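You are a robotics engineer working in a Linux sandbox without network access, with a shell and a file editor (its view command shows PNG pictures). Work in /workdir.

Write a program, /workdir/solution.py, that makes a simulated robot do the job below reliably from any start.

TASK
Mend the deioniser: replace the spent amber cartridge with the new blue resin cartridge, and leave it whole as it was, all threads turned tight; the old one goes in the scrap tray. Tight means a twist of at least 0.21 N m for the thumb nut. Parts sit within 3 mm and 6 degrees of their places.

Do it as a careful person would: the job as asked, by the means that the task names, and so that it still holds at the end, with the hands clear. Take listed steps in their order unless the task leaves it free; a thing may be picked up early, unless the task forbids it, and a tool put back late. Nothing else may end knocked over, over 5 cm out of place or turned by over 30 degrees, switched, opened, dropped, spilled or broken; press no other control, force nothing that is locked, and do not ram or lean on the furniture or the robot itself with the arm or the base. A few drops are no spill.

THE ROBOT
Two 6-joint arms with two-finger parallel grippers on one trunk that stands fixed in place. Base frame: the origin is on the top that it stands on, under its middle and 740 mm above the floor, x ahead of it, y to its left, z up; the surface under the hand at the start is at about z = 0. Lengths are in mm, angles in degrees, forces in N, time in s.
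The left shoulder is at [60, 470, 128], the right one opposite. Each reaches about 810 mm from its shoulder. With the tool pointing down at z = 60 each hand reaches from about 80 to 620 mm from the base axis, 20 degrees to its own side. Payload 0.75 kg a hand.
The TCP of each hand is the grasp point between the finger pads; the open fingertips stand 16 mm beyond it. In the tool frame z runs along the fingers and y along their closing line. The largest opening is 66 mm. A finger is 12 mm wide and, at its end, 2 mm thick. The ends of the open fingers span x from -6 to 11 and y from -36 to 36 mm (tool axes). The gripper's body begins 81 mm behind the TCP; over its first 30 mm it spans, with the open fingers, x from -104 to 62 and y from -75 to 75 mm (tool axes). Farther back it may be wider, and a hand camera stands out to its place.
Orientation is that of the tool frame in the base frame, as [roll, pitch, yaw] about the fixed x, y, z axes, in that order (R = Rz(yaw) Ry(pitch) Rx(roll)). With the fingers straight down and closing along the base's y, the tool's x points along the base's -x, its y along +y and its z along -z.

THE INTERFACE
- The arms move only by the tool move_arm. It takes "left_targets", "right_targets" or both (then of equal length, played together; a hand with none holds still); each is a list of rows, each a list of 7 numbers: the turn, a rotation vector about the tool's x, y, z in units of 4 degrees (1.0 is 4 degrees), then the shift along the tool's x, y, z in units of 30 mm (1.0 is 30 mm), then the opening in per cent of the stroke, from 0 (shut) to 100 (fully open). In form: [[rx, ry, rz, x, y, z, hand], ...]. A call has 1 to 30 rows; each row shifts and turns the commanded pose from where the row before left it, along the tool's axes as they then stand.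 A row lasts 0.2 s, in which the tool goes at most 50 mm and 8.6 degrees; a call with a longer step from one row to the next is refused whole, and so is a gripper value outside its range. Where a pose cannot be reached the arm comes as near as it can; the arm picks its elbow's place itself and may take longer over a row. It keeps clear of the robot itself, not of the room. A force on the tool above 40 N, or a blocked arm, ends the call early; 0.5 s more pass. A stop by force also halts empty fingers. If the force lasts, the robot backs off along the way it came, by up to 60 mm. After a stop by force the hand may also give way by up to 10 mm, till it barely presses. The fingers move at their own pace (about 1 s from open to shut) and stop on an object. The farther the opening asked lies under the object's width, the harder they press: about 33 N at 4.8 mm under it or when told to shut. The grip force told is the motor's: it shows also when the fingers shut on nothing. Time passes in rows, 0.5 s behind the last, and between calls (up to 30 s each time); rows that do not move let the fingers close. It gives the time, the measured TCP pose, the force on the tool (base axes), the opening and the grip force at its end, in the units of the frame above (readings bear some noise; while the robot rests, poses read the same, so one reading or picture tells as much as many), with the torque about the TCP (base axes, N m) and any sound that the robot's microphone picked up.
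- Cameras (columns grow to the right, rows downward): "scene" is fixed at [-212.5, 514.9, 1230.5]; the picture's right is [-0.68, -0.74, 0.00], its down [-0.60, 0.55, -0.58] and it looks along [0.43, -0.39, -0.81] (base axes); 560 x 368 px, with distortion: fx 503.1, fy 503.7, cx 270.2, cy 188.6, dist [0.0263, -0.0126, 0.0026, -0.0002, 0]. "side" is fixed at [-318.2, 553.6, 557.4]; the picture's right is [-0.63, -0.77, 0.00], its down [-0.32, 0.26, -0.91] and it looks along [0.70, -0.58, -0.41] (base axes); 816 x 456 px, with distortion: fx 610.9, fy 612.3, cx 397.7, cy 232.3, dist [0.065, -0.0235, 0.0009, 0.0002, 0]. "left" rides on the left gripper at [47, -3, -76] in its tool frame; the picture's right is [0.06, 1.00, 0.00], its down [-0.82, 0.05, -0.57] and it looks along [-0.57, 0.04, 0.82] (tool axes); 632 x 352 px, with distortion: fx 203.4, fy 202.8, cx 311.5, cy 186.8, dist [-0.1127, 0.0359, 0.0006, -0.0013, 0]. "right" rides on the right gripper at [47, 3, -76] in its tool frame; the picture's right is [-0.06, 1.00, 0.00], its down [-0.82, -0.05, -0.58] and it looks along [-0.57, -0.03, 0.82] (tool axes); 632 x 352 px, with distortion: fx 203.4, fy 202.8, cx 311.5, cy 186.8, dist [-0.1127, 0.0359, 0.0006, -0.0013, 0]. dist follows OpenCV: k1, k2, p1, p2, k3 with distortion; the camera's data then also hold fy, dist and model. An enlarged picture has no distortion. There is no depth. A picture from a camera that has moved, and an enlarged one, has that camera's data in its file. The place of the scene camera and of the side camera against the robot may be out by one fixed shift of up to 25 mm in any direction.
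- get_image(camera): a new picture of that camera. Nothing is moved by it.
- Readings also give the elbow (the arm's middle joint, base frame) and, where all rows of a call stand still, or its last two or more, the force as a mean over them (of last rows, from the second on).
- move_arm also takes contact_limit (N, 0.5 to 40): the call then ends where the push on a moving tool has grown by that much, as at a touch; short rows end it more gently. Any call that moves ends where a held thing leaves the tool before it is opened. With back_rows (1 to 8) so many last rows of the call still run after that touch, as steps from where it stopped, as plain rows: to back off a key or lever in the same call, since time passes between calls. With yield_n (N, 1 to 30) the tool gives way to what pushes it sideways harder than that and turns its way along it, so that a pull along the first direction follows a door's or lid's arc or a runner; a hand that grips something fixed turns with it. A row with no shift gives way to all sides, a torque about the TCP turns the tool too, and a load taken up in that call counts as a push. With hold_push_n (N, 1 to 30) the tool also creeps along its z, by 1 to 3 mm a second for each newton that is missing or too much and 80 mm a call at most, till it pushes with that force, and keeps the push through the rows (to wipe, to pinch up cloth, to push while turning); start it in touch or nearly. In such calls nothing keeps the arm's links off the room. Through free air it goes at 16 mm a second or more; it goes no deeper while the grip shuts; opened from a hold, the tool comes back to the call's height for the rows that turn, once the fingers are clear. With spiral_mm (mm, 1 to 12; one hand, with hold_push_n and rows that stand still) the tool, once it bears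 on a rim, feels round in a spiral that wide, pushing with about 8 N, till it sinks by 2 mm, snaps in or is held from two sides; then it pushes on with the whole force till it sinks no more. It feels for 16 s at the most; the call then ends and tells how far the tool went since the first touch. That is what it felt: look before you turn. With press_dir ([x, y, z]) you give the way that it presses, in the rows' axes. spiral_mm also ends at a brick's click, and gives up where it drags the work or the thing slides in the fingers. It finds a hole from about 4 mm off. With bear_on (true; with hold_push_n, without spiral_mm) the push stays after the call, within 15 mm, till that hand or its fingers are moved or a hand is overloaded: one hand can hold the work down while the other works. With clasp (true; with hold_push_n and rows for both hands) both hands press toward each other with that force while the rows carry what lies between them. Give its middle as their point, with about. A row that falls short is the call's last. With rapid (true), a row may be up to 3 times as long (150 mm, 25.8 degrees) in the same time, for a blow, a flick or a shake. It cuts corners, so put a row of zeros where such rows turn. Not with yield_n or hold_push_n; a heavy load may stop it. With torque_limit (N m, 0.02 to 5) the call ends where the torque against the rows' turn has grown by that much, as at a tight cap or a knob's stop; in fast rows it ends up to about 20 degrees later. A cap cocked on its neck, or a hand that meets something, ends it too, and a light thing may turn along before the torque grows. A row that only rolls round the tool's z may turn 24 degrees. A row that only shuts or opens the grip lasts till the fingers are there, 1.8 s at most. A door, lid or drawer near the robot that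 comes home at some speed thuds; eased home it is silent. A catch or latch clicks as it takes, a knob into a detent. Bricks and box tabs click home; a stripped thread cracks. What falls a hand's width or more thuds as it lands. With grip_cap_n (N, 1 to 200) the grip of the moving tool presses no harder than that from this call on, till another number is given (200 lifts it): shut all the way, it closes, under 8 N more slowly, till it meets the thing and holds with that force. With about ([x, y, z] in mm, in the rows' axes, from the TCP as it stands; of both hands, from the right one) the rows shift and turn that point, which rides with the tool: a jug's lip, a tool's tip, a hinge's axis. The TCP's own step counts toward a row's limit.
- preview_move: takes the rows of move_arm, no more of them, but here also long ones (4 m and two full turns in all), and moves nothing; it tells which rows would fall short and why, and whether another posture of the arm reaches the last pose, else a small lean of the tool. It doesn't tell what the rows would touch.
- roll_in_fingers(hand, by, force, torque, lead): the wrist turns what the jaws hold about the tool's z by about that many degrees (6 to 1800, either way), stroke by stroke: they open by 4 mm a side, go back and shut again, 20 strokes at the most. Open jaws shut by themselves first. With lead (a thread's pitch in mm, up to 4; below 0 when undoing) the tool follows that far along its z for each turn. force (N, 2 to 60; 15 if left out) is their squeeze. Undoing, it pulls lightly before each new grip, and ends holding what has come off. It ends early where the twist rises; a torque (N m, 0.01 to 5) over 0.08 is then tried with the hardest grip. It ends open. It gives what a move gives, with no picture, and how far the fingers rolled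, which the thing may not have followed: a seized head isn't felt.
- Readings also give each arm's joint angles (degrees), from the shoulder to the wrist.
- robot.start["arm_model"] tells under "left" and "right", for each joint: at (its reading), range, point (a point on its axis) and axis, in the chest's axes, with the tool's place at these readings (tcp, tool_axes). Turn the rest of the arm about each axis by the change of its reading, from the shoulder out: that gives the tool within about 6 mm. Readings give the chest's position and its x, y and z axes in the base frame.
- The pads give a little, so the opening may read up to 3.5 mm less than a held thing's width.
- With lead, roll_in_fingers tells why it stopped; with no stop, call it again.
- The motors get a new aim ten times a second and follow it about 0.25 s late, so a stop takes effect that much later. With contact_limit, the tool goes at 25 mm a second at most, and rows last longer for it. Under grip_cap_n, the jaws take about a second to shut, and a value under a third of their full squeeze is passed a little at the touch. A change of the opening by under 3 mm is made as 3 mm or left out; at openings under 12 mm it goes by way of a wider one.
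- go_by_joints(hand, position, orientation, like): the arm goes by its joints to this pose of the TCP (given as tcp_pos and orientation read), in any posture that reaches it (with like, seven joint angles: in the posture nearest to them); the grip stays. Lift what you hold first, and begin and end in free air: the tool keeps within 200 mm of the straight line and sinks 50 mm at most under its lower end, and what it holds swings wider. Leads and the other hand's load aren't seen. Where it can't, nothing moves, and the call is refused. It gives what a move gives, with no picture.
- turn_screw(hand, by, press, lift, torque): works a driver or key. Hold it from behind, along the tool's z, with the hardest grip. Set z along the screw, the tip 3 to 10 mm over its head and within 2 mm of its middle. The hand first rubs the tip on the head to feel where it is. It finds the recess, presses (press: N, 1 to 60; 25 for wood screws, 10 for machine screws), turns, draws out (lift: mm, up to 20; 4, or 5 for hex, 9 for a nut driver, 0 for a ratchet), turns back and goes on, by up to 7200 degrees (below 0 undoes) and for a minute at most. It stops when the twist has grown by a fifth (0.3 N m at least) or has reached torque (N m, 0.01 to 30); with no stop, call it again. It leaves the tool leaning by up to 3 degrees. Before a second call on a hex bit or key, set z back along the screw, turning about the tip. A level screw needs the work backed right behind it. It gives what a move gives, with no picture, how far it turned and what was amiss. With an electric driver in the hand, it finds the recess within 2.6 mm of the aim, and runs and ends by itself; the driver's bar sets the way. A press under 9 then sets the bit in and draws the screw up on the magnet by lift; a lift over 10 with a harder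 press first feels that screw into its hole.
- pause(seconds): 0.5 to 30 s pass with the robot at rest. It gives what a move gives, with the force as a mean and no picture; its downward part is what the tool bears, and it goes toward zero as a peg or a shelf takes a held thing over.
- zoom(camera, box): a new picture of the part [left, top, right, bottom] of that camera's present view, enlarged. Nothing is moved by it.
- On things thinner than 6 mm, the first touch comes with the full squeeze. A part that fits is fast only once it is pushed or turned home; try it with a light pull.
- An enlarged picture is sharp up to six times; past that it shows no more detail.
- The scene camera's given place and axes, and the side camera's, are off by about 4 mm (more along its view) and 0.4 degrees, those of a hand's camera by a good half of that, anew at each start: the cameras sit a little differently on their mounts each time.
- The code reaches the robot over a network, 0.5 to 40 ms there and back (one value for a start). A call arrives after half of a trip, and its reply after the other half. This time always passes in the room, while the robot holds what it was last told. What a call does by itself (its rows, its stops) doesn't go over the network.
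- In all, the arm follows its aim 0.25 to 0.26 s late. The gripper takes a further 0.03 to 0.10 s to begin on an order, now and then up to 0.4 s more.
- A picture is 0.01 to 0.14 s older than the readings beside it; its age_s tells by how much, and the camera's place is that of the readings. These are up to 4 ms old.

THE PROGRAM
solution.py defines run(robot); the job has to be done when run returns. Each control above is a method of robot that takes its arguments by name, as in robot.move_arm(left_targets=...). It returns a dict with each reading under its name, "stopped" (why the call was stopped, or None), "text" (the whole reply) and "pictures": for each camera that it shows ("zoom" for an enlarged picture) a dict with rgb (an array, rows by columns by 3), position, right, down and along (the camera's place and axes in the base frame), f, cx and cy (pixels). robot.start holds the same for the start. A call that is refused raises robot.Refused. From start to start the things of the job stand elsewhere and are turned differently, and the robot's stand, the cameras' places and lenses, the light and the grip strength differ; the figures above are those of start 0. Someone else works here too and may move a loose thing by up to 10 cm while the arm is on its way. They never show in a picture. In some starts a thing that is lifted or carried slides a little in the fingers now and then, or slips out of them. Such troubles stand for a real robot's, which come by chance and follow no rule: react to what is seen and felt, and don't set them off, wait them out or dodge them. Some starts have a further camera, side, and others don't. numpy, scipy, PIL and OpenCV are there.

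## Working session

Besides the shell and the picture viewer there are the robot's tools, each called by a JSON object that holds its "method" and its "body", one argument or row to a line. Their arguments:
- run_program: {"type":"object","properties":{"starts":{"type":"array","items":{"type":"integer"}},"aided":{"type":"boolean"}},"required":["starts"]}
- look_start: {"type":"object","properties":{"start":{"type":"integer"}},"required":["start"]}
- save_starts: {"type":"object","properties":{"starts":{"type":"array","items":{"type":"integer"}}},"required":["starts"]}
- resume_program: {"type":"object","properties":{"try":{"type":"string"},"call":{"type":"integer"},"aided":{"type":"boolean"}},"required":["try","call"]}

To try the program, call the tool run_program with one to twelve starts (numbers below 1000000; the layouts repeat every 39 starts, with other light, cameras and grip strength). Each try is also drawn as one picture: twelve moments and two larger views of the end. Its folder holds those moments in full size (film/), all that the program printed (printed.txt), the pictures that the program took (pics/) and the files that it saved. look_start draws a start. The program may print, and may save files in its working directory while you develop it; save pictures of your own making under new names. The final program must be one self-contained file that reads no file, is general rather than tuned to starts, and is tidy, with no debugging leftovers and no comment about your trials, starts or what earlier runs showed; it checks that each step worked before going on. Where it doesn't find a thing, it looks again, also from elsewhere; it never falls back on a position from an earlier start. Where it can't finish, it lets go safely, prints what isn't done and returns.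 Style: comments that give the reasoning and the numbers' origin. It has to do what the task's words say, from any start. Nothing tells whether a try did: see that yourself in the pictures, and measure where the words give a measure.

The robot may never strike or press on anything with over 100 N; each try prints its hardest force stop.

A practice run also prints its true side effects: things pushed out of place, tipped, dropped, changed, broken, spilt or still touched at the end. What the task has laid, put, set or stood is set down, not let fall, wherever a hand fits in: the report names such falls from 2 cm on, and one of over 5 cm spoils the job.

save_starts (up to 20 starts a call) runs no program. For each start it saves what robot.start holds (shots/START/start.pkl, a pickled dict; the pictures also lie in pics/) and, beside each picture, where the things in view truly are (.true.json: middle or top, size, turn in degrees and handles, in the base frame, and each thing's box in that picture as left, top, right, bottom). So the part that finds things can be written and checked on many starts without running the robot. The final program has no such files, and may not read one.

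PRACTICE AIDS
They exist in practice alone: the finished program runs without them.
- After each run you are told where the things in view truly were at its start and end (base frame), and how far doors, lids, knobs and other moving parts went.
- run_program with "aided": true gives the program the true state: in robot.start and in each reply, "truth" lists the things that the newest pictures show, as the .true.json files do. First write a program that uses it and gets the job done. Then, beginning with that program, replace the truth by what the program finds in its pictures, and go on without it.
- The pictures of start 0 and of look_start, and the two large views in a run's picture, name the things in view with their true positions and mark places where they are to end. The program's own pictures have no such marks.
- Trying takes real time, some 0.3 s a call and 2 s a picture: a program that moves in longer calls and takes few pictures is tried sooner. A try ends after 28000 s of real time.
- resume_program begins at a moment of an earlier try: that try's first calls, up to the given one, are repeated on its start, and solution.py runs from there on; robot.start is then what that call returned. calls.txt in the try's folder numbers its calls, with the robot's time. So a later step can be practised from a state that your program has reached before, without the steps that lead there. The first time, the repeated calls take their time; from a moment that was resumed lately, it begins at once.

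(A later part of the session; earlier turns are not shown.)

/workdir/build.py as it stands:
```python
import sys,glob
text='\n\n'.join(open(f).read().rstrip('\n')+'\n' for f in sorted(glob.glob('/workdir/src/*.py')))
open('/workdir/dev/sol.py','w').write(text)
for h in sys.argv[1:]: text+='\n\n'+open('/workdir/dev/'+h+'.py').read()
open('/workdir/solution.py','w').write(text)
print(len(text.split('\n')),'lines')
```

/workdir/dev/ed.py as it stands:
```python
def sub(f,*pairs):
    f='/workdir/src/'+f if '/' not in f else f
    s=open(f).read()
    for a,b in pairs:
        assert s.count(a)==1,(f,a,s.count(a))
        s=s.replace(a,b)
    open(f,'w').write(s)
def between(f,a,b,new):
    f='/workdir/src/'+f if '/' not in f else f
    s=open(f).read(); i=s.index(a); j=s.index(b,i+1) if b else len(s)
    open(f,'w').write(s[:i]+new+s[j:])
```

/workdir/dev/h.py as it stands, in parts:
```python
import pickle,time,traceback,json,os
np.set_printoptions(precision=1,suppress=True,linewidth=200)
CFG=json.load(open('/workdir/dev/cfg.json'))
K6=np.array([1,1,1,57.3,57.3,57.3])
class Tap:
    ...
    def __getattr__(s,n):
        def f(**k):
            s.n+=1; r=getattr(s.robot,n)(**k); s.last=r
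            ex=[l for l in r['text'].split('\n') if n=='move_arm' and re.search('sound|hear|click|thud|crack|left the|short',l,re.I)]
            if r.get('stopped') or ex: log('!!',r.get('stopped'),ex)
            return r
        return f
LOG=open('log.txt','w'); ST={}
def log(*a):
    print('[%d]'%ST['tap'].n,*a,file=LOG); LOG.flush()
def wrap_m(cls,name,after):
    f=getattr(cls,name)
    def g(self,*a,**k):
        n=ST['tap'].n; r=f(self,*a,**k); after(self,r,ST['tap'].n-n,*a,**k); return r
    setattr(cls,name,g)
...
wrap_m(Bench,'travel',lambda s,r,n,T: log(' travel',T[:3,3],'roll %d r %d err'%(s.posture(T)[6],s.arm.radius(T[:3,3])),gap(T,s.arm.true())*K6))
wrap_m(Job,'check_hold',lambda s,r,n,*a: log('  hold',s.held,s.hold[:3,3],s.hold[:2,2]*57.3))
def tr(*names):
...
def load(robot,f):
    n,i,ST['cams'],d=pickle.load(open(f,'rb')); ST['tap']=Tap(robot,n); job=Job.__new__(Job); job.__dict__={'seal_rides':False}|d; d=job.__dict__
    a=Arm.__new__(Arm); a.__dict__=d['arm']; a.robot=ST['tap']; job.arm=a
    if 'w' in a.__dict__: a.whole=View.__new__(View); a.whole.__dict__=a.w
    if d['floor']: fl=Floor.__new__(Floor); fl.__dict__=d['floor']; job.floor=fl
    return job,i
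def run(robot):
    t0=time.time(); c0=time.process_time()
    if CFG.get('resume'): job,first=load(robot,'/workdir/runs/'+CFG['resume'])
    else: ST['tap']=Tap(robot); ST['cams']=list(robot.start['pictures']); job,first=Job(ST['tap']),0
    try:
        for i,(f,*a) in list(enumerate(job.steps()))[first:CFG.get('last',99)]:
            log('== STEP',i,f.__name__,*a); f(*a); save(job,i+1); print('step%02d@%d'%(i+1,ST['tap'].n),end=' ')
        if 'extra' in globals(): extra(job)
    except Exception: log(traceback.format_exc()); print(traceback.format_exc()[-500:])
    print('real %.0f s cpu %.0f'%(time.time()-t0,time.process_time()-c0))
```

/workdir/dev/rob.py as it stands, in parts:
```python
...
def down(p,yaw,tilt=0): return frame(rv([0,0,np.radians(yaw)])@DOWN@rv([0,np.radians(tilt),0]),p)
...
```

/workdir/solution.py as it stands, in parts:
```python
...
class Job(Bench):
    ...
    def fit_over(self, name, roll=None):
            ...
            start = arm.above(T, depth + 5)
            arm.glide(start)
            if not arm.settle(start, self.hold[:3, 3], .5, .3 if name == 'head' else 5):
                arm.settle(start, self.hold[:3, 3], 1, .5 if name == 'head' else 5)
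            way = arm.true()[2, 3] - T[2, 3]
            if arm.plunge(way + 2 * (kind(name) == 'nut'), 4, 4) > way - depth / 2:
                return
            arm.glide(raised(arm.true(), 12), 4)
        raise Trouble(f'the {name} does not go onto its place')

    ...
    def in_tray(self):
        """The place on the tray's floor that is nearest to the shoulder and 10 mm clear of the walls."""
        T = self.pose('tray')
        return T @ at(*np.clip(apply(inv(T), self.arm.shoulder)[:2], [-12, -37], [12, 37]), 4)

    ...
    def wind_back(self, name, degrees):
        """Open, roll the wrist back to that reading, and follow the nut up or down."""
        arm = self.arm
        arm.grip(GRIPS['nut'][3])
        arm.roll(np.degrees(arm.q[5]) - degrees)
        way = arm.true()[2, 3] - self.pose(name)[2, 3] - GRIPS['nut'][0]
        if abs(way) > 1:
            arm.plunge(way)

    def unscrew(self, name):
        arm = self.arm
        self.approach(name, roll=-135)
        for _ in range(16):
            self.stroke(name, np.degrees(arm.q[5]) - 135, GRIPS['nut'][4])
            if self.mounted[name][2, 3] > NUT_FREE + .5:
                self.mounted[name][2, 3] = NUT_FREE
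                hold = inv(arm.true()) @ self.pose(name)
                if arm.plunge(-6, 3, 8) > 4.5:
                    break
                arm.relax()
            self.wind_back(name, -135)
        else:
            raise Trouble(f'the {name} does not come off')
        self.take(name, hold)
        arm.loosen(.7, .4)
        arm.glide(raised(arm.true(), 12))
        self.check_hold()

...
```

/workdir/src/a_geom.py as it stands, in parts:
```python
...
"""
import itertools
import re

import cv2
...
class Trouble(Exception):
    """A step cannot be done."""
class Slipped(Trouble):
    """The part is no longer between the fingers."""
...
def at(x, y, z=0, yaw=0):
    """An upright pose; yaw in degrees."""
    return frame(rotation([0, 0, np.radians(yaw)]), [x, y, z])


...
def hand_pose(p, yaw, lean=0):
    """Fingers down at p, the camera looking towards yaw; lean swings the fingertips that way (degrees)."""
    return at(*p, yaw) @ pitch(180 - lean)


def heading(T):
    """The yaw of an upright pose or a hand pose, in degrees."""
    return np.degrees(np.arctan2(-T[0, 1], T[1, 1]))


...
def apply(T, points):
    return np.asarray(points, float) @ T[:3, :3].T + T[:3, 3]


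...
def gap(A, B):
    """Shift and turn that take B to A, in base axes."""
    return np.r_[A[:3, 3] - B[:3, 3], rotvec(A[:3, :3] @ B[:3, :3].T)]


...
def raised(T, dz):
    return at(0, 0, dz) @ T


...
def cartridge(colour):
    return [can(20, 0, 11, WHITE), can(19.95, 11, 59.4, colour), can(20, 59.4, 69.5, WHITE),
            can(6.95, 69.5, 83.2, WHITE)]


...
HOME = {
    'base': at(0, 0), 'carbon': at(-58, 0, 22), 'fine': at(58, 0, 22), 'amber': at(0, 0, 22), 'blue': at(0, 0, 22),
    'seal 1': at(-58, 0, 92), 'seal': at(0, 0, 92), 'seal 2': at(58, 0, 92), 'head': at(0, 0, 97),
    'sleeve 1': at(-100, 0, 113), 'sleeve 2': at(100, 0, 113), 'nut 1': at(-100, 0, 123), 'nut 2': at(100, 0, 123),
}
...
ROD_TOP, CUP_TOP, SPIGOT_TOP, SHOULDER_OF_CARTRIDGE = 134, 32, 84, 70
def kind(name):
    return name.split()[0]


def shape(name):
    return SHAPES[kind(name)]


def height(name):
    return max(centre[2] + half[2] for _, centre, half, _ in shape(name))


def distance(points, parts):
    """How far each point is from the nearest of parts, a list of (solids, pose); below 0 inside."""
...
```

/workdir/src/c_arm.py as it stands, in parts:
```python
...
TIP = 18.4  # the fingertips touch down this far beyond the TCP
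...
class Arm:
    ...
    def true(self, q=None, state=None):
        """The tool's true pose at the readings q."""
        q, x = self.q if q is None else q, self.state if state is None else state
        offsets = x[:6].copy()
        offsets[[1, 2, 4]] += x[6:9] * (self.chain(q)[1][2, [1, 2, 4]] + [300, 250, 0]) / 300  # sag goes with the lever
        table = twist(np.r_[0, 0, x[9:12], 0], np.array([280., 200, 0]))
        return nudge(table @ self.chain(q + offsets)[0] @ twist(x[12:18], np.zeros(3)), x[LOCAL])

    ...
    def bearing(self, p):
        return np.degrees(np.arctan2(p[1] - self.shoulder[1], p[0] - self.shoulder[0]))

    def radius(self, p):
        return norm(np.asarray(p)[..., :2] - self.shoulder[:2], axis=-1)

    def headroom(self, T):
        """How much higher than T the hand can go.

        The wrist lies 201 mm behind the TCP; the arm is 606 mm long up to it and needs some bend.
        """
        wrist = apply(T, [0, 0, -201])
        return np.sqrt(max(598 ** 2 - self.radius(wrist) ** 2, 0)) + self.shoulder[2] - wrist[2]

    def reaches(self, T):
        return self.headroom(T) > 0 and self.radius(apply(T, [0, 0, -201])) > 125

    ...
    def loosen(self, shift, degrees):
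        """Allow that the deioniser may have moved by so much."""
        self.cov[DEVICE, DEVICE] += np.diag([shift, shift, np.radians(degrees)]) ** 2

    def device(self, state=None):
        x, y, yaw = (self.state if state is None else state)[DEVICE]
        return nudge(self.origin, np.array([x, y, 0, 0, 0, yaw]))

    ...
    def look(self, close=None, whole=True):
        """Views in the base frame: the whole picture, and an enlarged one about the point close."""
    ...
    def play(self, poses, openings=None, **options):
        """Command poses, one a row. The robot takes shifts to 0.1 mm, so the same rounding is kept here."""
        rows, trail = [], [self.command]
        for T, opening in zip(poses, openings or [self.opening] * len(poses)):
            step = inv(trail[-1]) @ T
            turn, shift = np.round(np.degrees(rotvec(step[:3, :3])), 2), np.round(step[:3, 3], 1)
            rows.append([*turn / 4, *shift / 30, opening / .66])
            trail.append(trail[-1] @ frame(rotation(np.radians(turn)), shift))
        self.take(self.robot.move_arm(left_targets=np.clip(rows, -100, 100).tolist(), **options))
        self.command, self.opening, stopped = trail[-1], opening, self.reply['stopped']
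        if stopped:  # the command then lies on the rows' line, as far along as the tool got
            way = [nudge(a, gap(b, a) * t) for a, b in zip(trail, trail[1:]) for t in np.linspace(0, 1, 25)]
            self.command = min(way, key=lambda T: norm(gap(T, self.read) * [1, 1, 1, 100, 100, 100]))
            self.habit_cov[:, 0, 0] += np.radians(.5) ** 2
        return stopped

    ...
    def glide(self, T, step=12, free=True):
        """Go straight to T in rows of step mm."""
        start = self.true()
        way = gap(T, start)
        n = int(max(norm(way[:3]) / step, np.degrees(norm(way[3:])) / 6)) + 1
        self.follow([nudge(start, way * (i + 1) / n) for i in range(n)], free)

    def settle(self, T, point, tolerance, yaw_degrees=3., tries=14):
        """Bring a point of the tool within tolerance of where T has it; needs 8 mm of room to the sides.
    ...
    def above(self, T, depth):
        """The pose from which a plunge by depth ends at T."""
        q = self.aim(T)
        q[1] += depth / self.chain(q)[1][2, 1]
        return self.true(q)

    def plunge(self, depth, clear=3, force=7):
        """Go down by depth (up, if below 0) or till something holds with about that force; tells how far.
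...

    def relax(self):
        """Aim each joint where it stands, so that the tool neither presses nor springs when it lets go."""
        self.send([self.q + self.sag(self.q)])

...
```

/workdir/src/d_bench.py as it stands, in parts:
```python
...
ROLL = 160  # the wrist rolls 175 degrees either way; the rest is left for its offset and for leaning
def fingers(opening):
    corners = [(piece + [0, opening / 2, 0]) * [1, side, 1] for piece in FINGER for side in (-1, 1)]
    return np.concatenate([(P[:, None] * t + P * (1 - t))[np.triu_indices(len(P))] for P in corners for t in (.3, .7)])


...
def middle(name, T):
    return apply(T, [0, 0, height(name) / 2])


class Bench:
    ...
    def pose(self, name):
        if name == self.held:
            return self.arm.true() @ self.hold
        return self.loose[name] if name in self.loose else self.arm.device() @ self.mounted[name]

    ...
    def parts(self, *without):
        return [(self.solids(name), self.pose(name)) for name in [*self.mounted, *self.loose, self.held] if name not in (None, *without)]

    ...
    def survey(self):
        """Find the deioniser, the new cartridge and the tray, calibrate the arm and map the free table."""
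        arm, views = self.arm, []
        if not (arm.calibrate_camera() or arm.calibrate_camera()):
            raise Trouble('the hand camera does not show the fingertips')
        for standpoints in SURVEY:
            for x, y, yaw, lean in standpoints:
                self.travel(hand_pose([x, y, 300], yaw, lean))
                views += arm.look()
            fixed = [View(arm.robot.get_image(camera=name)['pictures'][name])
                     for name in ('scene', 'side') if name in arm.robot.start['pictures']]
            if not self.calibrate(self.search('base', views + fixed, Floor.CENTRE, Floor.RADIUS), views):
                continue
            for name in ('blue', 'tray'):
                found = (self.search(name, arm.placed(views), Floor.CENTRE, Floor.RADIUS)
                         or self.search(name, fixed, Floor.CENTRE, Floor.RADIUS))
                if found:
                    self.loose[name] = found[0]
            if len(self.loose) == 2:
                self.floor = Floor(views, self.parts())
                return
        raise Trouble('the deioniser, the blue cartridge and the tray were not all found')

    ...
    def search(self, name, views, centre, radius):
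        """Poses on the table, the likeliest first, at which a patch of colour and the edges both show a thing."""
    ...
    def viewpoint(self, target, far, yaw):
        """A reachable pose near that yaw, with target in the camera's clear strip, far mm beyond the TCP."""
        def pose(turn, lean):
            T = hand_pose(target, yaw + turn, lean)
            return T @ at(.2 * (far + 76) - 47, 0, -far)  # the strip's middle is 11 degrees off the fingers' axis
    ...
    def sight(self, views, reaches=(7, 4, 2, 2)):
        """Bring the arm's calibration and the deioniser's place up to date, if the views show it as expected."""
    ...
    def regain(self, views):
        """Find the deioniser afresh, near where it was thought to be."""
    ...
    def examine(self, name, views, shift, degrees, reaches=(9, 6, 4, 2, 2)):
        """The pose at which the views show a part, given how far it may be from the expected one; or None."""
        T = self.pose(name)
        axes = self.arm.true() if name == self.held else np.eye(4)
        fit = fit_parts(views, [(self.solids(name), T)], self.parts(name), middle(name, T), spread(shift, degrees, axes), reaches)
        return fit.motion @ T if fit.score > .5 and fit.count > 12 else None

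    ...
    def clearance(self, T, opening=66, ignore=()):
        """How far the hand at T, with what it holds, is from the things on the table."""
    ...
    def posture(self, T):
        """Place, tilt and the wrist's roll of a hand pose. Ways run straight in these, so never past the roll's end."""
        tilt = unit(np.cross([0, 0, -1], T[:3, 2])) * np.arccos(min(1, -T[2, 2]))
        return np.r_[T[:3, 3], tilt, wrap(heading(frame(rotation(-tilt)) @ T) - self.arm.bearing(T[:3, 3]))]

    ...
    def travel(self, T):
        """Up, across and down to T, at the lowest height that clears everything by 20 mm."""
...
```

```bash
cd /workdir && cp src/e_job.py dev/e_job_v1.py && cat > src/e_job.py <<'EOF'
# ---------------------------------------------------------------- handling

# How each part is handled. above: the TCP's height over its underside, so that the fingertips hold its
# widest band and stay off what it stands on. along: where it lies along the tool's x; the pads' tips are
# centred at 3.7, but a nut has to be on the roll axis. way: how far it goes down its rod or spigot, or
# into its cup. aim: about half of the play that it has there.
Grip = namedtuple('Grip', 'above along width opening force way aim')
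GRIPS = {'nut': Grip(21.5, 0, 30, 48, 20, 11, .6), 'sleeve': Grip(20.3, 3.5, 19.6, 38, 15, 21, .7),
         'seal': Grip(19, 3.7, 27, 36, 18, 14, .4), 'head': Grip(21, 2, 41.6, 62, 40, 37, .6),
         'amber': Grip(68, 2, 40, 56, 25, 10, .8), 'blue': Grip(68, 2, 40, 60, 25, 10, .8)}
# What a part touches in the deioniser; the fingers cannot keep away from these.
NEIGHBOURS = {'nut': ('sleeve 1', 'sleeve 2', 'head'), 'sleeve': ('head', 'base'), 'seal': ('amber', 'blue'),
              'head': ('amber', 'blue', 'seal'), 'amber': (), 'blue': ('base',)}


def grip_of(name):
    return GRIPS[kind(name)]


def upright(T):
    return at(*T[:3, 3], heading(T))


class Handler(Bench):
    """Picking parts up and setting them down."""

    def tool_poses(self, name, T, hold):
        """The hand's poses that have a part at T with that hold, over the turns that leave the part alike."""
        turns = (0, 180) if name == 'head' else range(0, 360, 15)
        return [T @ at(0, 0, 0, turn) @ inv(hold) for turn in turns]

    def choose(self, name, poses, lift, roll=None):
        """Of the poses, the one nearest to roll; without it, the one with most room, then with the least rolling."""
        arm, ignore = self.arm, (name,) if name in self.loose else (name, *NEIGHBOURS[kind(name)])
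        poses = [T for T in poses if abs(self.posture(T)[6]) < ROLL and arm.reaches(T) and arm.reaches(raised(T, lift))]
        if not poses:
            raise Trouble(f'the {name} is out of reach')
        if roll is not None:
            return min(poses, key=lambda T: abs(self.posture(T)[6] - roll))
        roll = self.posture(arm.true())[6]
        return max(poses, key=lambda T: min(self.clearance(T, grip_of(name).opening, ignore), 25) - abs(self.posture(T)[6] - roll) / 100)

    def usual_hold(self, name, lean=0):
        grip = grip_of(name)
        return inv(hand_pose([0, 0, grip.above], 0, lean) @ at(-grip.along, 0))

    def note(self, name, T):
        if name in self.mounted:
            self.mounted[name] = inv(self.arm.device()) @ T
        else:
            self.loose[name] = T

    def locate(self, name, views=None):
        """Look at a part from where the hand is and note its place; False if it is not where it was."""
        views = views or self.arm.look(middle(name, self.pose(name)))
        if name in self.loose:
            T = self.examine(name, views, [5, 5, .7], [.3, .3, 4])
        else:  # it can be off its place by its play alone
            T = self.examine(name, views, [1, 1, .3], [.2, .2, .5], (4, 2, 2)) if self.sight(views) else None
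        if T is not None:
            self.note(name, upright(T))
        return T is not None

    def seek(self, name):
        """A thing is not where it was: look for it from higher up, from up to three sides."""
        arm, centre = self.arm, self.pose(name)[:3, 3]
        for turn in (0, 120, -120):
            self.travel(self.viewpoint(centre, 260 - centre[2] / 2, arm.bearing(centre) + turn))
            views = arm.look()
            if name in self.mounted:
                if self.sight(views) or self.regain(views):
                    return
            else:
                found = self.search(name, views, centre[:2], 200)
                if found:
                    self.loose[name] = found[0]
                    return
        raise Trouble(f'the {name} was not found again')

    def approach(self, name, lean=0, roll=None):
        """Bring the open fingers down beside a part."""
        arm, grip = self.arm, grip_of(name)
        depth = min(height(name), SHOULDER_OF_CARTRIDGE) - (grip.above - TIP) + 4  # from 4 mm over the part's full width
        for _ in range(5):
            before = self.pose(name)
            poses = self.tool_poses(name, before, self.usual_hold(name, lean))
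            grasp = self.choose(name, poses, depth + 25, 0 if lean else roll)  # a lean helps only away from the shoulder
            self.travel(raised(grasp, depth + 25))
            arm.grip(grip.opening)
            if not self.locate(name):
                self.seek(name)
                continue
            now = self.pose(name)
            grasp = (now @ inv(before) if name == 'head' else at(*(now - before)[:3, 3])) @ grasp
            start = arm.above(grasp, depth)
            arm.glide(start)
            arm.settle(start, np.array([0, 0, 12.]), .8 if kind(name) in ('nut', 'seal') else 1.3, 1.5, 6)
            way = arm.true()[2, 3] - grasp[2, 3]
            if arm.plunge(way, way - 1.5, 4) > way - 2.5:
                arm.relax()
                return
            arm.glide(raised(grasp, depth + 25))
        raise Trouble(f'the fingers do not get round the {name}')

    def holding(self, name):
        return abs(self.arm.width - grip_of(name).width + 1) < 3  # the pads give about 1 mm

    def close_on(self, name, force):
        self.arm.grip(0, force)
        self.arm.relax()
        if not self.holding(name):
            raise Trouble(f'the {name} is not between the fingers')

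    def take(self, name, hold):
        """Note a part as held, where the shut fingers must have it."""
        self.held, self.hold = name, hold
        self.hold[1, 3] = 0
        self.mounted.pop(name, None)
        self.loose.pop(name, None)

    def pick(self, name, lean=0):
        arm, grip = self.arm, grip_of(name)
        if self.held == name:
            return
        self.approach(name, lean)
        self.close_on(name, grip.force)
        lift = grip.way + 10 if name in self.mounted else 20
        self.take(name, inv(arm.true()) @ self.pose(name))
        arm.glide(raised(arm.true(), lift), 4, free=False)
        self.check_hold()

    def check_hold(self, views=None):
        """See how the part lies in the fingers."""
        name = self.held
        if not self.holding(name):
            raise Slipped(f'the {name} slipped out')
        views = views or self.arm.look(middle(name, self.pose(name)), whole=name == 'head')
        T = self.examine(name, views, [2, .4, 2], [.7, 3, 1])
        if T is not None:
            self.hold = inv(self.arm.true()) @ T
        return T is not None

    def let_go(self, name):
        arm = self.arm
        arm.relax()
        arm.grip(grip_of(name).opening)
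        self.held = None
        arm.glide(raised(arm.true(), min(height(name), 40) + 20), 8)

    def spot(self, name, keep=()):
        """A free place on the table for a part, near the middle of the arm's reach and clear of the parts keep."""
        arm, others = self.arm, self.parts(self.held) + list(keep)
        cells = self.floor.grid[::3, ::3].reshape(-1, 3)
        cells = cells[(abs(arm.radius(cells) - 345) < 140) & (self.floor.room(cells) > 28)]
        ends = [(x, 0, 8) for x in np.linspace(-95, 95, 7)] if name == 'head' else [(0, 0, 8)]
        rated = []
        for yaw in range(0, 180, 15 if name == 'head' else 180):
            points = cells[:, None] + apply(at(0, 0, 0, yaw), ends)
            room = np.minimum(self.floor.room(points), distance(points, others) - 15).min(1)
            rated += [(min(r, 50) - abs(arm.radius(p) - 320) / 15, at(*p, yaw)) for r, p in zip(room, cells) if r > 32]
        hold = self.usual_hold(name)
        for _, T in sorted(rated, key=lambda item: -item[0])[:400:4]:
            poses = [P for P in self.tool_poses(name, T, hold)[::1 if name == 'head' else 3] if abs(self.posture(P)[6]) < ROLL]
            if any(self.clearance(P, ignore=(name,)) > 18 for P in poses):
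                return T
        raise Trouble(f'there is no free place for the {name}')

    def set_down(self, T, lift=20):
        """Stand the held part at T."""
        arm, name = self.arm, self.held
        goal = self.choose(name, self.tool_poses(name, T, self.hold), lift)
        self.travel(raised(goal, lift))
        self.check_hold()
        start = arm.above(goal, 8)
        arm.glide(start)
        arm.plunge(arm.true()[2, 3] - goal[2, 3] + 6, 7, 4)
        self.loose[name] = at(*self.pose(name)[:2, 3], T[2, 3], heading(self.pose(name)))
        self.let_go(name)

    def park(self):
        """Set the held part on free table; the small ones leave room for the head."""
        keep = [(shape('head'), self.spot('head'))] if 'head' in self.mounted else []
        self.set_down(self.spot(self.held, keep))
EOF
cat > src/f_job.py <<'EOF'
# ---------------------------------------------------------------- the job

MISSES = [(0, 0), (0, 0), (1.2, 0), (-1.2, 0), (0, 1.2), (0, -1.2)]  # where to aim next if a part lands on a rim
LEAD = 1.25  # the pitch of the M8 rods
NUT_FREE = HOME['nut 1'][2, 3] + 6 * LEAD  # a nut has six turns of thread; here it only rests on its rod
SWEEP = 135  # a stroke rolls the wrist from this reading to its opposite
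TIGHT = .29  # the 0.21 N m asked for, and three times the noise of a reading
STIFFNESS = .011  # the most that a seated nut's twist grows per degree


class Job(Handler):

    def __init__(self, robot):
        super().__init__(robot)
        self.idle = []  # torque readings while a nut runs freely: the wrist's own friction

    # -- fitting

    def home(self, name):
        return self.pose('blue') @ at(0, 0, SHOULDER_OF_CARTRIDGE) if name == 'seal' else self.arm.device() @ HOME[name]

    def fit_over(self, name, roll=None):
        """Bring the held part over its place and a few mm onto or into it."""
        arm, grip = self.arm, grip_of(name)
        nut = kind(name) == 'nut'
        depth = ROD_TOP - NUT_FREE if nut else 7

        def goal(roll):
            return self.choose(name, self.tool_poses(name, raised(self.home(name), grip.way - depth), self.hold), depth + 18, roll)
        for miss in MISSES:
            over = raised(goal(roll), depth + 16)
            roll = self.posture(over)[6]
            # The part hides its own place, so the look is taken from a little to the side.
            aside = [at(0, 55), at(0, -55)] if name == 'head' else [at(4 if name == 'seal' else -12, 0)]
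            self.travel(next((over @ P for P in aside if arm.reaches(over @ P) and self.clearance(over @ P, arm.width) > 12), over))
            views = arm.look(self.pose(name)[:3, 3])
            self.check_hold(views)
            if not (self.locate('blue', views) if name == 'seal' else self.sight(views)):
                self.seek('blue' if name == 'seal' else 'base')
                continue
            T = at(*miss) @ goal(roll)
            start, yaw = arm.above(T, depth + 5), .3 if name == 'head' else 5  # 0.3 degrees is 0.5 mm at a rod
            arm.glide(start)
            if not arm.settle(start, self.hold[:3, 3], grip.aim, yaw, 8):
                arm.settle(start, self.hold[:3, 3], 1.6 * grip.aim, 1.6 * yaw, 8)
            way = arm.true()[2, 3] - T[2, 3]
            if arm.plunge(way + 2 * nut, 4, 4) > way - depth / 2:
                return
            arm.glide(raised(arm.true(), 12), 4)
        raise Trouble(f'the {name} does not go onto its place')

    def press_home(self, name):
        """Lower the held part till it bears; tells how far above its place that is."""
        arm, z = self.arm, self.home(name)[2, 3]
        if self.pose(name)[2, 3] > z + 6:
            arm.glide(raised(arm.true(), z + 4 - self.pose(name)[2, 3]), 3, free=False)
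        arm.plunge(self.pose(name)[2, 3] - z + 4, 3, 5)
        return self.pose(name)[2, 3] - z

    def seated(self, name, views=None):
        """Look whether a part is in its place: within 2.5 mm and 4 degrees, a little less than is allowed."""
        views = views or self.arm.look(middle(name, self.home(name)))
        self.mounted[name] = HOME[name]
        T = self.examine(name, views, [1, 1, 3], [2, 2, 1]) if self.sight(views) else None
        if T is None:
            return False
        self.note(name, T)
        off = gap(T, self.home(name))
        return norm(off[:3]) < 2.5 and norm(off[3:]) < np.radians(4)

    def put_on(self, name):
        self.pick(name)
        for _ in range(3):
            self.fit_over(name)
            if self.press_home(name) < 3.5:
                break
            self.arm.glide(raised(self.arm.true(), self.home(name)[2, 3] + grip_of(name).way + 8 - self.pose(name)[2, 3]), 4, free=False)
        else:
            raise Trouble(f'the {name} sticks above its place')
        self.mounted[name] = HOME[name]
        if name == 'blue':
            self.seal_rides, self.mounted['seal'] = False, HOME['seal']
        self.let_go(name)
        if not self.seated(name):
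            raise Trouble(f'the {name} is not in its place')

    def move_seal(self):
        """Take the seal over to the blue cartridge. It need not go right down: the head does that."""
        self.pick('seal')
        self.fit_over('seal')
        self.press_home('seal')
        self.loose['seal'] = upright(self.pose('seal'))
        self.let_go('seal')
        views = self.arm.look(self.home('seal')[:3, 3])
        T = self.examine('seal', views, [2, 2, 4], [5, 5, 1]) if self.locate('blue', views) else None
        if T is None or norm(gap(T, self.home('seal'))[:2]) > 3.5:
            raise Trouble('the seal is not on the blue cartridge')
        del self.loose['seal']
        self.seal_rides = True

    # -- the old cartridge

    def in_tray(self):
        """The place on the tray's floor that is nearest to the shoulder and 10 mm clear of the walls."""
        T = self.pose('tray')
        return T @ at(*np.clip(apply(inv(T), self.arm.shoulder)[:2], [-12, -37], [12, 37]), 4)

    def scrap(self):
        arm, place = self.arm, self.in_tray()[:3, 3]
        T = at(*place, arm.bearing(place))
        # A far tray is reached by leaning the hand, with 85 mm to spare for clearing its wall.
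        self.pick('amber', next((lean for lean in range(0, 35, 5) if arm.headroom(T @ inv(self.usual_hold('amber', lean))) > 85), 35))
        for _ in range(3):
            self.travel(raised(self.choose('amber', self.tool_poses('amber', self.in_tray(), self.hold), 40), 40))
            if self.locate('tray'):
                break
            self.seek('tray')
        self.set_down(self.in_tray(), 40)
        if not self.locate('amber') or (abs(apply(inv(self.pose('tray')), self.pose('amber')[:3, 3])[:2]) > [30, 55]).any():
            raise Trouble('the amber cartridge is not in the tray')

    # -- the nuts

    def turn(self, name, degrees, **options):
        """Turn the gripped nut clockwise and follow its thread; tells why that was stopped, if it was."""
        arm, before = self.arm, self.arm.q[5]
        stopped = arm.roll(degrees, LEAD * degrees / 360, **options)
        self.mounted[name] = raised(self.mounted[name], LEAD * (arm.q[5] - before) / (2 * np.pi))
        return stopped

    def stroke(self, name, degrees, force, **options):
        """Grip and turn in two halves; easing off between them keeps the hand from dragging the deioniser."""
        self.close_on(name, force)
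        for _ in range(2):
            stopped = self.turn(name, degrees / 2, **options)
            self.idle += [abs(self.arm.torque)] * (degrees > 90 and not stopped)
            self.arm.relax()
            if stopped:
                return False
        return True

    def wind_back(self, name, degrees):
        """Open, roll the wrist back to that reading, and follow the nut up or down."""
        arm = self.arm
        arm.grip(GRIPS['nut'].opening)
        arm.roll(np.degrees(arm.q[5]) - degrees)
        way = arm.true()[2, 3] - self.pose(name)[2, 3] - GRIPS['nut'].above
        if abs(way) > 1.7:
            arm.plunge(way - np.sign(way) * .5)

    def unscrew(self, name):
        arm = self.arm
        self.approach(name, roll=-SWEEP)
        for count in range(14):  # eight strokes, unless the fingers slip
            self.stroke(name, np.degrees(arm.q[5]) - SWEEP, GRIPS['nut'].force if count else 200)
            if self.mounted[name][2, 3] > NUT_FREE + .5:
                self.mounted[name][2, 3] = NUT_FREE
                hold = inv(arm.true()) @ self.pose(name)
                if arm.plunge(-6, 3, 8) > 4.5:
                    break
                arm.relax()
            self.wind_back(name, -SWEEP)
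        else:
            raise Trouble(f'the {name} does not come off')
        self.take(name, hold)
        arm.loosen(.7, .4)
        arm.glide(raised(arm.true(), 12))
        self.check_hold()

    def take_off(self, name):
        if name in self.mounted and kind(name) == 'nut':
            self.unscrew(name)
        elif name in self.mounted:
            self.pick(name)
        if self.held:
            self.park()

    def run_down(self, name):
        """Screw a nut on as far as it was. It is not tightened yet: one nut alone would tip the head."""
        arm = self.arm
        self.pick(name)
        self.fit_over(name, SWEEP)
        self.held, self.mounted[name] = None, raised(HOME[name], 6 * LEAD)
        while True:
            left = (self.mounted[name][2, 3] - HOME[name][2, 3]) / LEAD * 360 - 20  # the last 20 degrees are the tightening
            sweep = np.degrees(arm.q[5]) + SWEEP
            if not self.stroke(name, min(left, sweep), GRIPS['nut'].force, torque_limit=.15) or left < sweep + 10:
                break
            self.wind_back(name, SWEEP)
        self.let_go(name)
        arm.loosen(.7, .4)
        if not self.seated(name):
            raise Trouble(f'the {name} is not screwed down')

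    def tighten(self, name):
        """Turn a nut in ever smaller steps till two readings running show it tight; tells how far that was."""
        arm, friction, turned = self.arm, np.median(self.idle), 0
        for _ in range(5):
            self.approach(name, roll=SWEEP)
            self.close_on(name, 200)
            start, twists = arm.true()[:2, 3], [0, TIGHT - .06]
            # Slipping fingers creep off the nut sideways; then, and at the end of the roll, the grip is taken anew.
            while min(twists[-2:]) < TIGHT - .02 and twists[-1] < TIGHT + .07 and np.degrees(arm.q[5]) > -SWEEP \
                    and norm(arm.true()[:2, 3] - start) < 2.5 and self.holding(name):
                step = np.clip((TIGHT - twists[-1]) / STIFFNESS, 4, 15)
                self.turn(name, step)
                turned += step
                twists.append(arm.torque - friction)
            self.let_go(name)
            if min(twists[-2:]) >= TIGHT - .02 or twists[-1] >= TIGHT + .07:
                return turned
        raise Trouble(f'the {name} does not get tight')

    def tighten_both(self):
        """Tighten the nuts in turn, till one is found still tight after the other was done."""
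        self.tighten('nut 2')
        for name in ('nut 1', 'nut 2') * 2:
            if self.tighten(name) < 25:
                return
        raise Trouble('the nuts do not stay tight')

    # -- all of it

    def inspect(self):
        """Look at the deioniser from both sides, and leave the hand high above it."""
        arm, wrong = self.arm, [name for name in self.mounted if kind(name) in ('blue', 'head', 'sleeve', 'nut')]
        for side in (90, -90, 45, -135):
            self.travel(self.viewpoint(apply(arm.device(), [0, 0, 100]), 130, heading(arm.device()) + side))
            views = arm.look()
            wrong = [name for name in wrong if not self.seated(name, views)]
            if not wrong:
                return
        raise Trouble('not seen in place: ' + ', '.join(wrong))

    def steps(self):
        return ([('find the things', self.survey)]
                + [(f'take off the {name}', self.take_off, name) for name in ('nut 1', 'nut 2', 'sleeve 1', 'sleeve 2', 'head')]
                + [('move the seal to the blue cartridge', self.move_seal), ('stand the amber cartridge in the tray', self.scrap)]
                + [(f'put in the {name}', self.put_on, name) for name in ('blue', 'head', 'sleeve 1', 'sleeve 2')]
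                + [(f'screw on the {name}', self.run_down, name) for name in ('nut 1', 'nut 2')]
                + [('tighten the nuts', self.tighten_both), ('check the deioniser', self.inspect)])
EOF
python - <<'EOF'
import sys; sys.path.insert(0,'/workdir/dev')
from ed import *
sub('a_geom.py',("import itertools\nimport re\n","import itertools\nfrom collections import namedtuple\n"))
sub('c_arm.py',("""            if stopped:
                raise Trouble(stopped)
""","""            if stopped:
                raise (Slipped if 'left the tool' in stopped else Trouble)(stopped)
"""),
("""    def relax(self):""","""    def clear_other_hand(self):
        \"\"\"Move the right hand out to its own side, level, if it is near the left one's work.\"\"\"
        start = self.robot.start
        way = np.array([0, -400 - start['right_tcp_pos'][1], 0])
        if way[1] < -50:
            n = int(norm(way) / 30) + 1
            shift = Rotation.from_euler('xyz', start['right_orientation'], degrees=True).inv().apply(way) / n / 30
            self.take(self.robot.move_arm(right_targets=[[0, 0, 0, *shift, 100]] * n))

    def relax(self):"""))
sub('d_bench.py',("""        arm, views = self.arm, []
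        if not (arm""","""        arm, views = self.arm, []
        arm.clear_other_hand()
        if not (arm"""))
sub('/workdir/dev/h.py',("import pickle,time","import re,pickle,time"),
("for i,(f,*a) in list","for i,(_,f,*a) in list"),
("wrap_m(Job,'check_hold'","wrap_m(Job,'seated',lambda s,r,n,name,*a: log('  seated',name,r,(gap(s.mounted[name],HOME[name])*K6)))\nwrap_m(Job,'press_home',lambda s,r,n,name: log('  press_home %.1f'%r))\nwrap_m(Job,'tighten',lambda s,r,n,name: log('  tighten',name,r,'friction %.3f'%np.median(s.idle)))\nwrap_m(Job,'check_hold'"),
("""            if r.get('stopped') or ex:""","""            watch(r)
            if r.get('stopped') or ex:"""),
("LOG=open(","""SEEN={}
def watch(r):
    for t in r.get('truth',[]):
        if t['name'] in ('deioniser base','blue resin cartridge','spent tray','deioniser head','spent amber cartridge'):
            p=np.array(t.get('centre',t.get('top'))); o=SEEN.get(t['name']); SEEN[t['name']]=p
            if o is not None and norm(p-o)>(2.5 if 'base' in t['name'] else 12) and norm(p[:2]-ST['job'].arm.read[:2,3])>(0 if 'base' in t['name'] else 45): log('## MOVED',t['name'],o,p,t['yaw'],t.get('tilt'))
LOG=open("""),
("    try:\n        for i,","    ST['job']=job\n    try:\n        for i,"),
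("job.__dict__={'seal_rides':False}|d","job.__dict__={'seal_rides':False,'idle':[]}|d"))
EOF
grep -n "re\.\(search\|match\|find\)" src/*.py; echo '{}' > dev/cfg.json; python build.py h && python -c "import ast;ast.parse(open('solution.py').read())"; python - <<'EOF'
import pickle,glob
for f in sorted(glob.glob('/workdir/shots/*/start.pkl'),key=lambda f:int(f.split('/')[-2])):
    s=pickle.load(open(f,'rb'))
    if s['right_tcp_pos'][1]>-350: print(f.split('/')[-2],s['right_tcp_pos'],s['left_tcp_pos'])
EOF
```

```text
1488 lines
16 [282.7, -54.2, 285.7] [282.8, 214.2, 286.9]
33 [284.9, -41.6, 285.3] [326.0, 262.5, 287.7]
```

{"method": "run_program", "body": {
  "starts": [1,3,5,16],
  "aided": true
}}

```text
start 1: the program ran to its end; ended at 43 s after 35 calls; force stops 0; side effects: di nut0 is still touched; picture: runs/034_start1/film.png
truly, at the start (base frame, mm): deioniser base middle [280.0, 141.0, 67.0], turned -47.0 degrees; carbon cartridge middle [240.0, 183.0, 64.0], turned -47.0 degrees; blue resin cartridge middle [217.0, 317.0, 42.0], turned 41.0 degrees; fine filter cartridge middle [320.0, 99.0, 64.0], turned -47.0 degrees; deioniser head middle [280.0, 141.0, 105.0], turned -47.0 degrees; pressure sleeve middle [212.0, 214.0, 118.0], turned -47.0 degrees; pressure sleeve middle [349.0, 69.0, 118.0], turned -47.0 degrees; thumb nut middle [212.0, 214.0, 131.0], turned -47.0 degrees; thumb nut middle [349.0, 69.0, 131.0], turned -47.0 degrees; spent amber cartridge middle [280.0, 141.0, 64.0], turned -47.0 degrees; spent tray top [215.0, -99.0, 4.0], turned -101.0 degrees; sonde body middle [340.0, -480.0, 38.0], turned -90.0 degrees; battery middle [248.0, -355.0, 30.0], turned -90.0 degrees; sealing ring middle [215.0,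 -480.0, 16.0], turned -90.0 degrees; battery middle [202.0, -355.0, 30.0], turned -90.0 degrees; seal rest middle [215.0, -480.0, 7.0], turned -90.0 degrees
truly, at the end (base frame, mm): deioniser base middle [280.0, 141.0, 67.0], turned -47.0 degrees; carbon cartridge middle [240.0, 183.0, 64.0], turned -47.0 degrees; blue resin cartridge middle [217.0, 317.0, 42.0], turned 41.0 degrees; fine filter cartridge middle [320.0, 99.0, 64.0], turned -46.0 degrees; deioniser head middle [280.0, 141.0, 105.0], turned -46.0 degrees; pressure sleeve middle [211.0, 214.0, 118.0], turned -46.0 degrees; pressure sleeve middle [349.0, 69.0, 118.0], turned -46.0 degrees; thumb nut middle [212.0, 214.0, 131.0], turned 91.0 degrees; thumb nut middle [349.0, 69.0, 131.0], turned -47.0 degrees; spent amber cartridge middle [280.0, 141.0, 64.0], turned -47.0 degrees; spent tray top [215.0, -99.0, 4.0], turned -101.0 degrees; sonde body middle [340.0, -480.0, 38.0], turned -90.0 degrees; battery middle [248.0, -355.0, 30.0], turned -90.0 degrees; sealing ring middle [215.0, -480.0, 16.0], turned -90.0 degrees; battery middle [202.0, -355.0, 30.0], turned -90.0 degrees; seal rest middle [215.0, -480.0, 7.0], turned -90.0 degrees
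step01@20  ~~~~~~~~~~~~^^^^^^
  File "solution.py", line 1311, in unscrew
    self.stroke(name, np.degrees(arm.q[5]) - SWEEP, GRIPS['nut'].force if count else 200)
    ~~~~~~~~~~~^^^^^^^^^^^^^^^^^^^^^^^^^^^^^^^^^^^^^^^^^^^^^^^^^^^^^^^^^^^^^^^^^^^^^^^^^^
  File "solution.py", line 1292, in stroke
    self.idle += [abs(self.arm.torque)] * (degrees > 90 and not stopped)
                 ~~~~~~~~~~~~~~~~~~~~~~~^~~~~~~~~~~~~~~~~~~~~~~~~~~~~~~~
TypeError: can't multiply sequence by non-int of type 'numpy.bool'

real 34 s cpu 6

start 3: the program ran to its end; ended at 39 s after 32 calls; force stops 0; side effects: di nut0 is still touched; picture: runs/034_start3/film.png
truly, at the start (base frame, mm): deioniser base middle [286.0, 176.0, 67.0], turned -52.0 degrees; carbon cartridge middle [250.0, 222.0, 64.0], turned -52.0 degrees; blue resin cartridge middle [405.0, 391.0, 42.0], turned -1.0 degrees; fine filter cartridge middle [321.0, 130.0, 64.0], turned -52.0 degrees; deioniser head middle [286.0, 176.0, 105.0], turned -52.0 degrees; pressure sleeve middle [224.0, 255.0, 118.0], turned -52.0 degrees; pressure sleeve middle [347.0, 97.0, 118.0], turned -52.0 degrees; thumb nut middle [224.0, 255.0, 131.0], turned -52.0 degrees; thumb nut middle [347.0, 97.0, 131.0], turned -52.0 degrees; spent amber cartridge middle [286.0, 176.0, 64.0], turned -52.0 degrees; spent tray top [177.0, -56.0, 4.0], turned 121.0 degrees; sonde body middle [340.0, -480.0, 38.0], turned -90.0 degrees; battery middle [248.0, -355.0, 30.0], turned -90.0 degrees; sealing ring middle [215.0, -480.0, 16.0], turned -90.0 degrees; battery middle [202.0, -355.0, 30.0], turned -90.0 degrees; seal rest middle [215.0, -480.0, 7.0], turned -90.0 degrees
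truly, at the end (base frame, mm): deioniser base middle [286.0, 176.0, 67.0], turned -52.0 degrees; carbon cartridge middle [250.0, 222.0, 64.0], turned -52.0 degrees; blue resin cartridge middle [405.0, 391.0, 42.0], turned -1.0 degrees; fine filter cartridge middle [321.0, 130.0, 64.0], turned -52.0 degrees; deioniser head middle [285.0, 176.0, 105.0], turned -52.0 degrees; pressure sleeve middle [224.0, 255.0, 118.0], turned -52.0 degrees; pressure sleeve middle [347.0, 97.0, 118.0], turned -52.0 degrees; thumb nut middle [224.0, 255.0, 131.0], turned 85.0 degrees; thumb nut middle [347.0, 97.0, 131.0], turned -52.0 degrees; spent amber cartridge middle [286.0, 176.0, 64.0], turned -52.0 degrees; spent tray top [177.0, -56.0, 4.0], turned 121.0 degrees; sonde body middle [340.0, -480.0, 38.0], turned -90.0 degrees; battery middle [248.0, -355.0, 30.0], turned -90.0 degrees; sealing ring middle [215.0, -480.0, 16.0], turned -90.0 degrees; battery middle [202.0, -355.0, 30.0], turned -90.0 degrees; seal rest middle [215.0, -480.0, 7.0], turned -90.0 degrees
step01@20  ~~~~~~~~~~~~^^^^^^
  File "solution.py", line 1311, in unscrew
    self.stroke(name, np.degrees(arm.q[5]) - SWEEP, GRIPS['nut'].force if count else 200)
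    ~~~~~~~~~~~^^^^^^^^^^^^^^^^^^^^^^^^^^^^^^^^^^^^^^^^^^^^^^^^^^^^^^^^^^^^^^^^^^^^^^^^^^
  File "solution.py", line 1292, in stroke
    self.idle += [abs(self.arm.torque)] * (degrees > 90 and not stopped)
                 ~~~~~~~~~~~~~~~~~~~~~~~^~~~~~~~~~~~~~~~~~~~~~~~~~~~~~~~
TypeError: can't multiply sequence by non-int of type 'numpy.bool'

real 32 s cpu 6

start 5: the program ran to its end; ended at 3 s after 6 calls; force stops 0; side effects: none; picture: runs/034_start5/film.png
truly, at the start (base frame, mm): deioniser base middle [193.0, 173.0, 67.0], turned -30.0 degrees; carbon cartridge middle [143.0, 202.0, 64.0], turned -30.0 degrees; blue resin cartridge middle [414.0, 352.0, 42.0], turned 103.0 degrees; fine filter cartridge middle [243.0, 143.0, 64.0], turned -30.0 degrees; deioniser head middle [193.0, 173.0, 105.0], turned -30.0 degrees; pressure sleeve middle [107.0, 223.0, 118.0], turned -30.0 degrees; pressure sleeve middle [279.0, 122.0, 118.0], turned -30.0 degrees; thumb nut middle [107.0, 223.0, 131.0], turned -30.0 degrees; thumb nut middle [279.0, 122.0, 131.0], turned -30.0 degrees; spent amber cartridge middle [193.0, 173.0, 64.0], turned -30.0 degrees; spent tray top [402.0, -50.0, 4.0], turned -73.0 degrees; sealing ring middle [265.0, -430.0, 16.0], turned -90.0 degrees; sonde body middle [390.0, -430.0, 38.0], turned -90.0 degrees; seal rest middle [265.0, -430.0, 7.0], turned -90.0 degrees; battery middle [298.0, -305.0, 30.0], turned -90.0 degrees; battery middle [252.0, -305.0, 30.0], turned -90.0 degrees
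truly, at the end (base frame, mm): deioniser base middle [193.0, 173.0, 67.0], turned -30.0 degrees; carbon cartridge middle [143.0, 202.0, 64.0], turned -30.0 degrees; blue resin cartridge middle [414.0, 352.0, 42.0], turned 103.0 degrees; fine filter cartridge middle [243.0, 143.0, 64.0], turned -30.0 degrees; deioniser head middle [193.0, 173.0, 105.0], turned -30.0 degrees; pressure sleeve middle [107.0, 223.0, 118.0], turned -30.0 degrees; pressure sleeve middle [279.0, 122.0, 118.0], turned -30.0 degrees; thumb nut middle [107.0, 223.0, 131.0], turned -30.0 degrees; thumb nut middle [279.0, 122.0, 131.0], turned -30.0 degrees; spent amber cartridge middle [193.0, 173.0, 64.0], turned -30.0 degrees; spent tray top [402.0, -50.0, 4.0], turned -73.0 degrees; sealing ring middle [265.0, -430.0, 16.0], turned -90.0 degrees; sonde body middle [390.0, -430.0, 38.0], turned -90.0 degrees; seal rest middle [265.0, -430.0, 7.0], turned -90.0 degrees; battery middle [298.0, -305.0, 30.0], turned -90.0 degrees; battery middle [252.0, -305.0, 30.0], turned -90.0 degrees
^^^^^^^^^^^^^^^^^^^^^^^^^^^^^^^^^^
  File "solution.py", line 1426, in g
    n=ST['tap'].n; r=f(self,*a,**k); after(self,r,ST['tap'].n-n,*a,**k); return r
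                     ~^^^^^^^^^^^^^
  File "solution.py", line 969, in travel
    arm.follow(self.way(a, up) + across + self.way(over, b) or [T])
    ~~~~~~~~~~^^^^^^^^^^^^^^^^^^^^^^^^^^^^^^^^^^^^^^^^^^^^^^^^^^^^^
  File "solution.py", line 687, in follow
    raise Trouble('a place is out of reach')
<run_path>.Trouble: a place is out of reach

real 3 s cpu 0

start 16: the program ran to its end; ended at 42 s after 33 calls; force stops 0; side effects: di nut0 is still touched; picture: runs/034_start16/film.png
truly, at the start (base frame, mm): deioniser base middle [333.0, 127.0, 67.0], turned -54.0 degrees; carbon cartridge middle [300.0, 174.0, 64.0], turned -54.0 degrees; blue resin cartridge middle [340.0, 324.0, 42.0], turned -133.0 degrees; fine filter cartridge middle [367.0, 79.0, 64.0], turned -54.0 degrees; deioniser head middle [333.0, 127.0, 105.0], turned -54.0 degrees; pressure sleeve middle [275.0, 208.0, 118.0], turned -54.0 degrees; pressure sleeve middle [392.0, 45.0, 118.0], turned -54.0 degrees; thumb nut middle [275.0, 208.0, 131.0], turned -54.0 degrees; thumb nut middle [392.0, 45.0, 131.0], turned -54.0 degrees; spent amber cartridge middle [333.0, 127.0, 64.0], turned -54.0 degrees; spent tray top [408.0, -86.0, 4.0], turned -89.0 degrees; scrap tray middle [408.0, -86.0, 12.0], turned -89.0 degrees; oxygen probe middle [270.0, -285.0, 37.0], turned -90.0 degrees; turbidity probe middle [315.0, -285.0, 37.0], turned -90.0 degrees; acidity probe middle [360.0, -285.0, 37.0], turned -90.0 degrees; leaflet middle [569.0, 199.0, 133.0], turned -91.0 degrees
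truly, at the end (base frame, mm): deioniser base middle [333.0, 127.0, 67.0], turned -54.0 degrees; carbon cartridge middle [300.0, 174.0, 64.0], turned -54.0 degrees; blue resin cartridge middle [340.0, 324.0, 42.0], turned -133.0 degrees; fine filter cartridge middle [367.0, 79.0, 64.0], turned -54.0 degrees; deioniser head middle [333.0, 126.0, 105.0], turned -54.0 degrees; pressure sleeve middle [275.0, 207.0, 118.0], turned -54.0 degrees; pressure sleeve middle [392.0, 45.0, 118.0], turned -54.0 degrees; thumb nut middle [275.0, 208.0, 131.0], turned 80.0 degrees; thumb nut middle [392.0, 45.0, 131.0], turned -54.0 degrees; spent amber cartridge middle [333.0, 127.0, 64.0], turned -54.0 degrees; spent tray top [408.0, -86.0, 4.0], turned -89.0 degrees; battery middle [298.0, -355.0, 30.0], turned -90.0 degrees; battery middle [252.0, -355.0, 30.0], turned -90.0 degrees; oxygen probe middle [270.0, -285.0, 37.0], turned -90.0 degrees; turbidity probe middle [315.0, -285.0, 37.0], turned -90.0 degrees; battery stand middle [275.0, -355.0, 12.0], turned -90.0 degrees
step01@21  ~~~~~~~~~~~~^^^^^^
  File "solution.py", line 1311, in unscrew
    self.stroke(name, np.degrees(arm.q[5]) - SWEEP, GRIPS['nut'].force if count else 200)
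    ~~~~~~~~~~~^^^^^^^^^^^^^^^^^^^^^^^^^^^^^^^^^^^^^^^^^^^^^^^^^^^^^^^^^^^^^^^^^^^^^^^^^^
  File "solution.py", line 1292, in stroke
    self.idle += [abs(self.arm.torque)] * (degrees > 90 and not stopped)
                 ~~~~~~~~~~~~~~~~~~~~~~~^~~~~~~~~~~~~~~~~~~~~~~~~~~~~~~~
TypeError: can't multiply sequence by non-int of type 'numpy.bool'

real 33 s cpu 6
```

```bash
cd /workdir && python - <<'EOF'
import sys; sys.path.insert(0,'/workdir/dev')
from ed import *
sub('f_job.py',("""            self.idle += [abs(self.arm.torque)] * (degrees > 90 and not stopped)
            self.arm.relax()
            if stopped:
                return False
""","""            if stopped:
                return False
            self.idle.append(abs(self.arm.torque))
            self.arm.relax()
"""))
EOF
python build.py >/dev/null; cat > dev/t6.py <<'EOF'
import sys,pickle,glob; sys.path.insert(0,'/workdir/dev')
from sol import *
np.set_printoptions(precision=0,suppress=True,linewidth=200)
class R: pass
for f in sorted(glob.glob('/workdir/shots/*/start.pkl'),key=lambda f:int(f.split('/')[-2])):
    r=R(); r.start=pickle.load(open(f,'rb')); j=Job(r); a=j.arm
    a.send=lambda aims,*x,**k: None
    try: j.travel(hand_pose([230,340,300],-15,-15)); s='ok'
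    except Trouble as e: s=e
    if s!='ok' or f.split('/')[-2]=='0': print(f.split('/')[-2],r.start['left_tcp_pos'],r.start['left_orientation'],r.start['left_joint angles'],s,np.degrees(a.limits).T)
EOF
python dev/t6.py
```

```text
0 [293.6, 298.7, 320.1] [179.4, -0.8, 179.8] [36.2, -10.1, 0.0, 83.4, 0.0, 107.7, 36.0] ok [[-175. -104.    2. -175. -105. -175.]
 [ 175.   70.  178.  175.  126.  175.]]
2 [249.9, 336.2, 358.9] [179.4, -0.7, 179.9] [35.2, -18.0, 0.0, 83.0, 0.0, 116.0, 35.0] a place is out of reach [[-175. -104.    2. -175. -105. -175.]
 [ 175.   70.  178.  175.  126.  175.]]
4 [253.3, 334.1, 367.9] [179.4, -0.8, 180.0] [35.1, -16.5, 0.0, 79.8, 0.0, 117.8, 35.0] a place is out of reach [[-175. -104.    2. -175. -105. -175.]
 [ 175.   70.  178.  175.  126.  175.]]
5 [270.1, 321.0, 364.9] [179.4, -0.8, -180.0] [35.4, -12.9, 0.0, 77.1, -0.1, 116.9, 35.3] a place is out of reach [[-175. -104.    2. -175. -105. -175.]
 [ 175.   70.  178.  175.  126.  175.]]
6 [228.3, 351.7, 379.6] [179.5, -0.7, -179.9] [35.1, -20.8, 0.0, 80.9, 0.0, 120.9, 35.2] a place is out of reach [[-175. -104.    2. -175. -105. -175.]
 [ 175.   70.  178.  175.  126.  175.]]
9 [291.7, 301.0, 353.3] [179.4, -0.8, 179.9] [36.1, -8.4, 0.0, 74.9, 0.0, 114.5, 36.0] a place is out of reach [[-175. -104.    2. -175. -105. -175.]
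 [ 175.   70.  178.  175.  126.  175.]]
21 [290.2, 302.8, 355.7] [179.4, -0.8, 179.9] [36.0, -8.7, 0.0, 74.7, 0.0, 115.0, 35.8] a place is out of reach [[-175. -104.    2. -175. -105. -175.]
 [ 175.   70.  178.  175.  126.  175.]]
36 [261.7, 401.8, 380.1] [179.6, -0.8, 180.0] [18.8, -19.5, 0.0, 79.7, -0.1, 120.7, 18.7] a place is out of reach [[-175. -104.    2. -175. -105. -175.]
 [ 175.   70.  178.  175.  126.  175.]]
```

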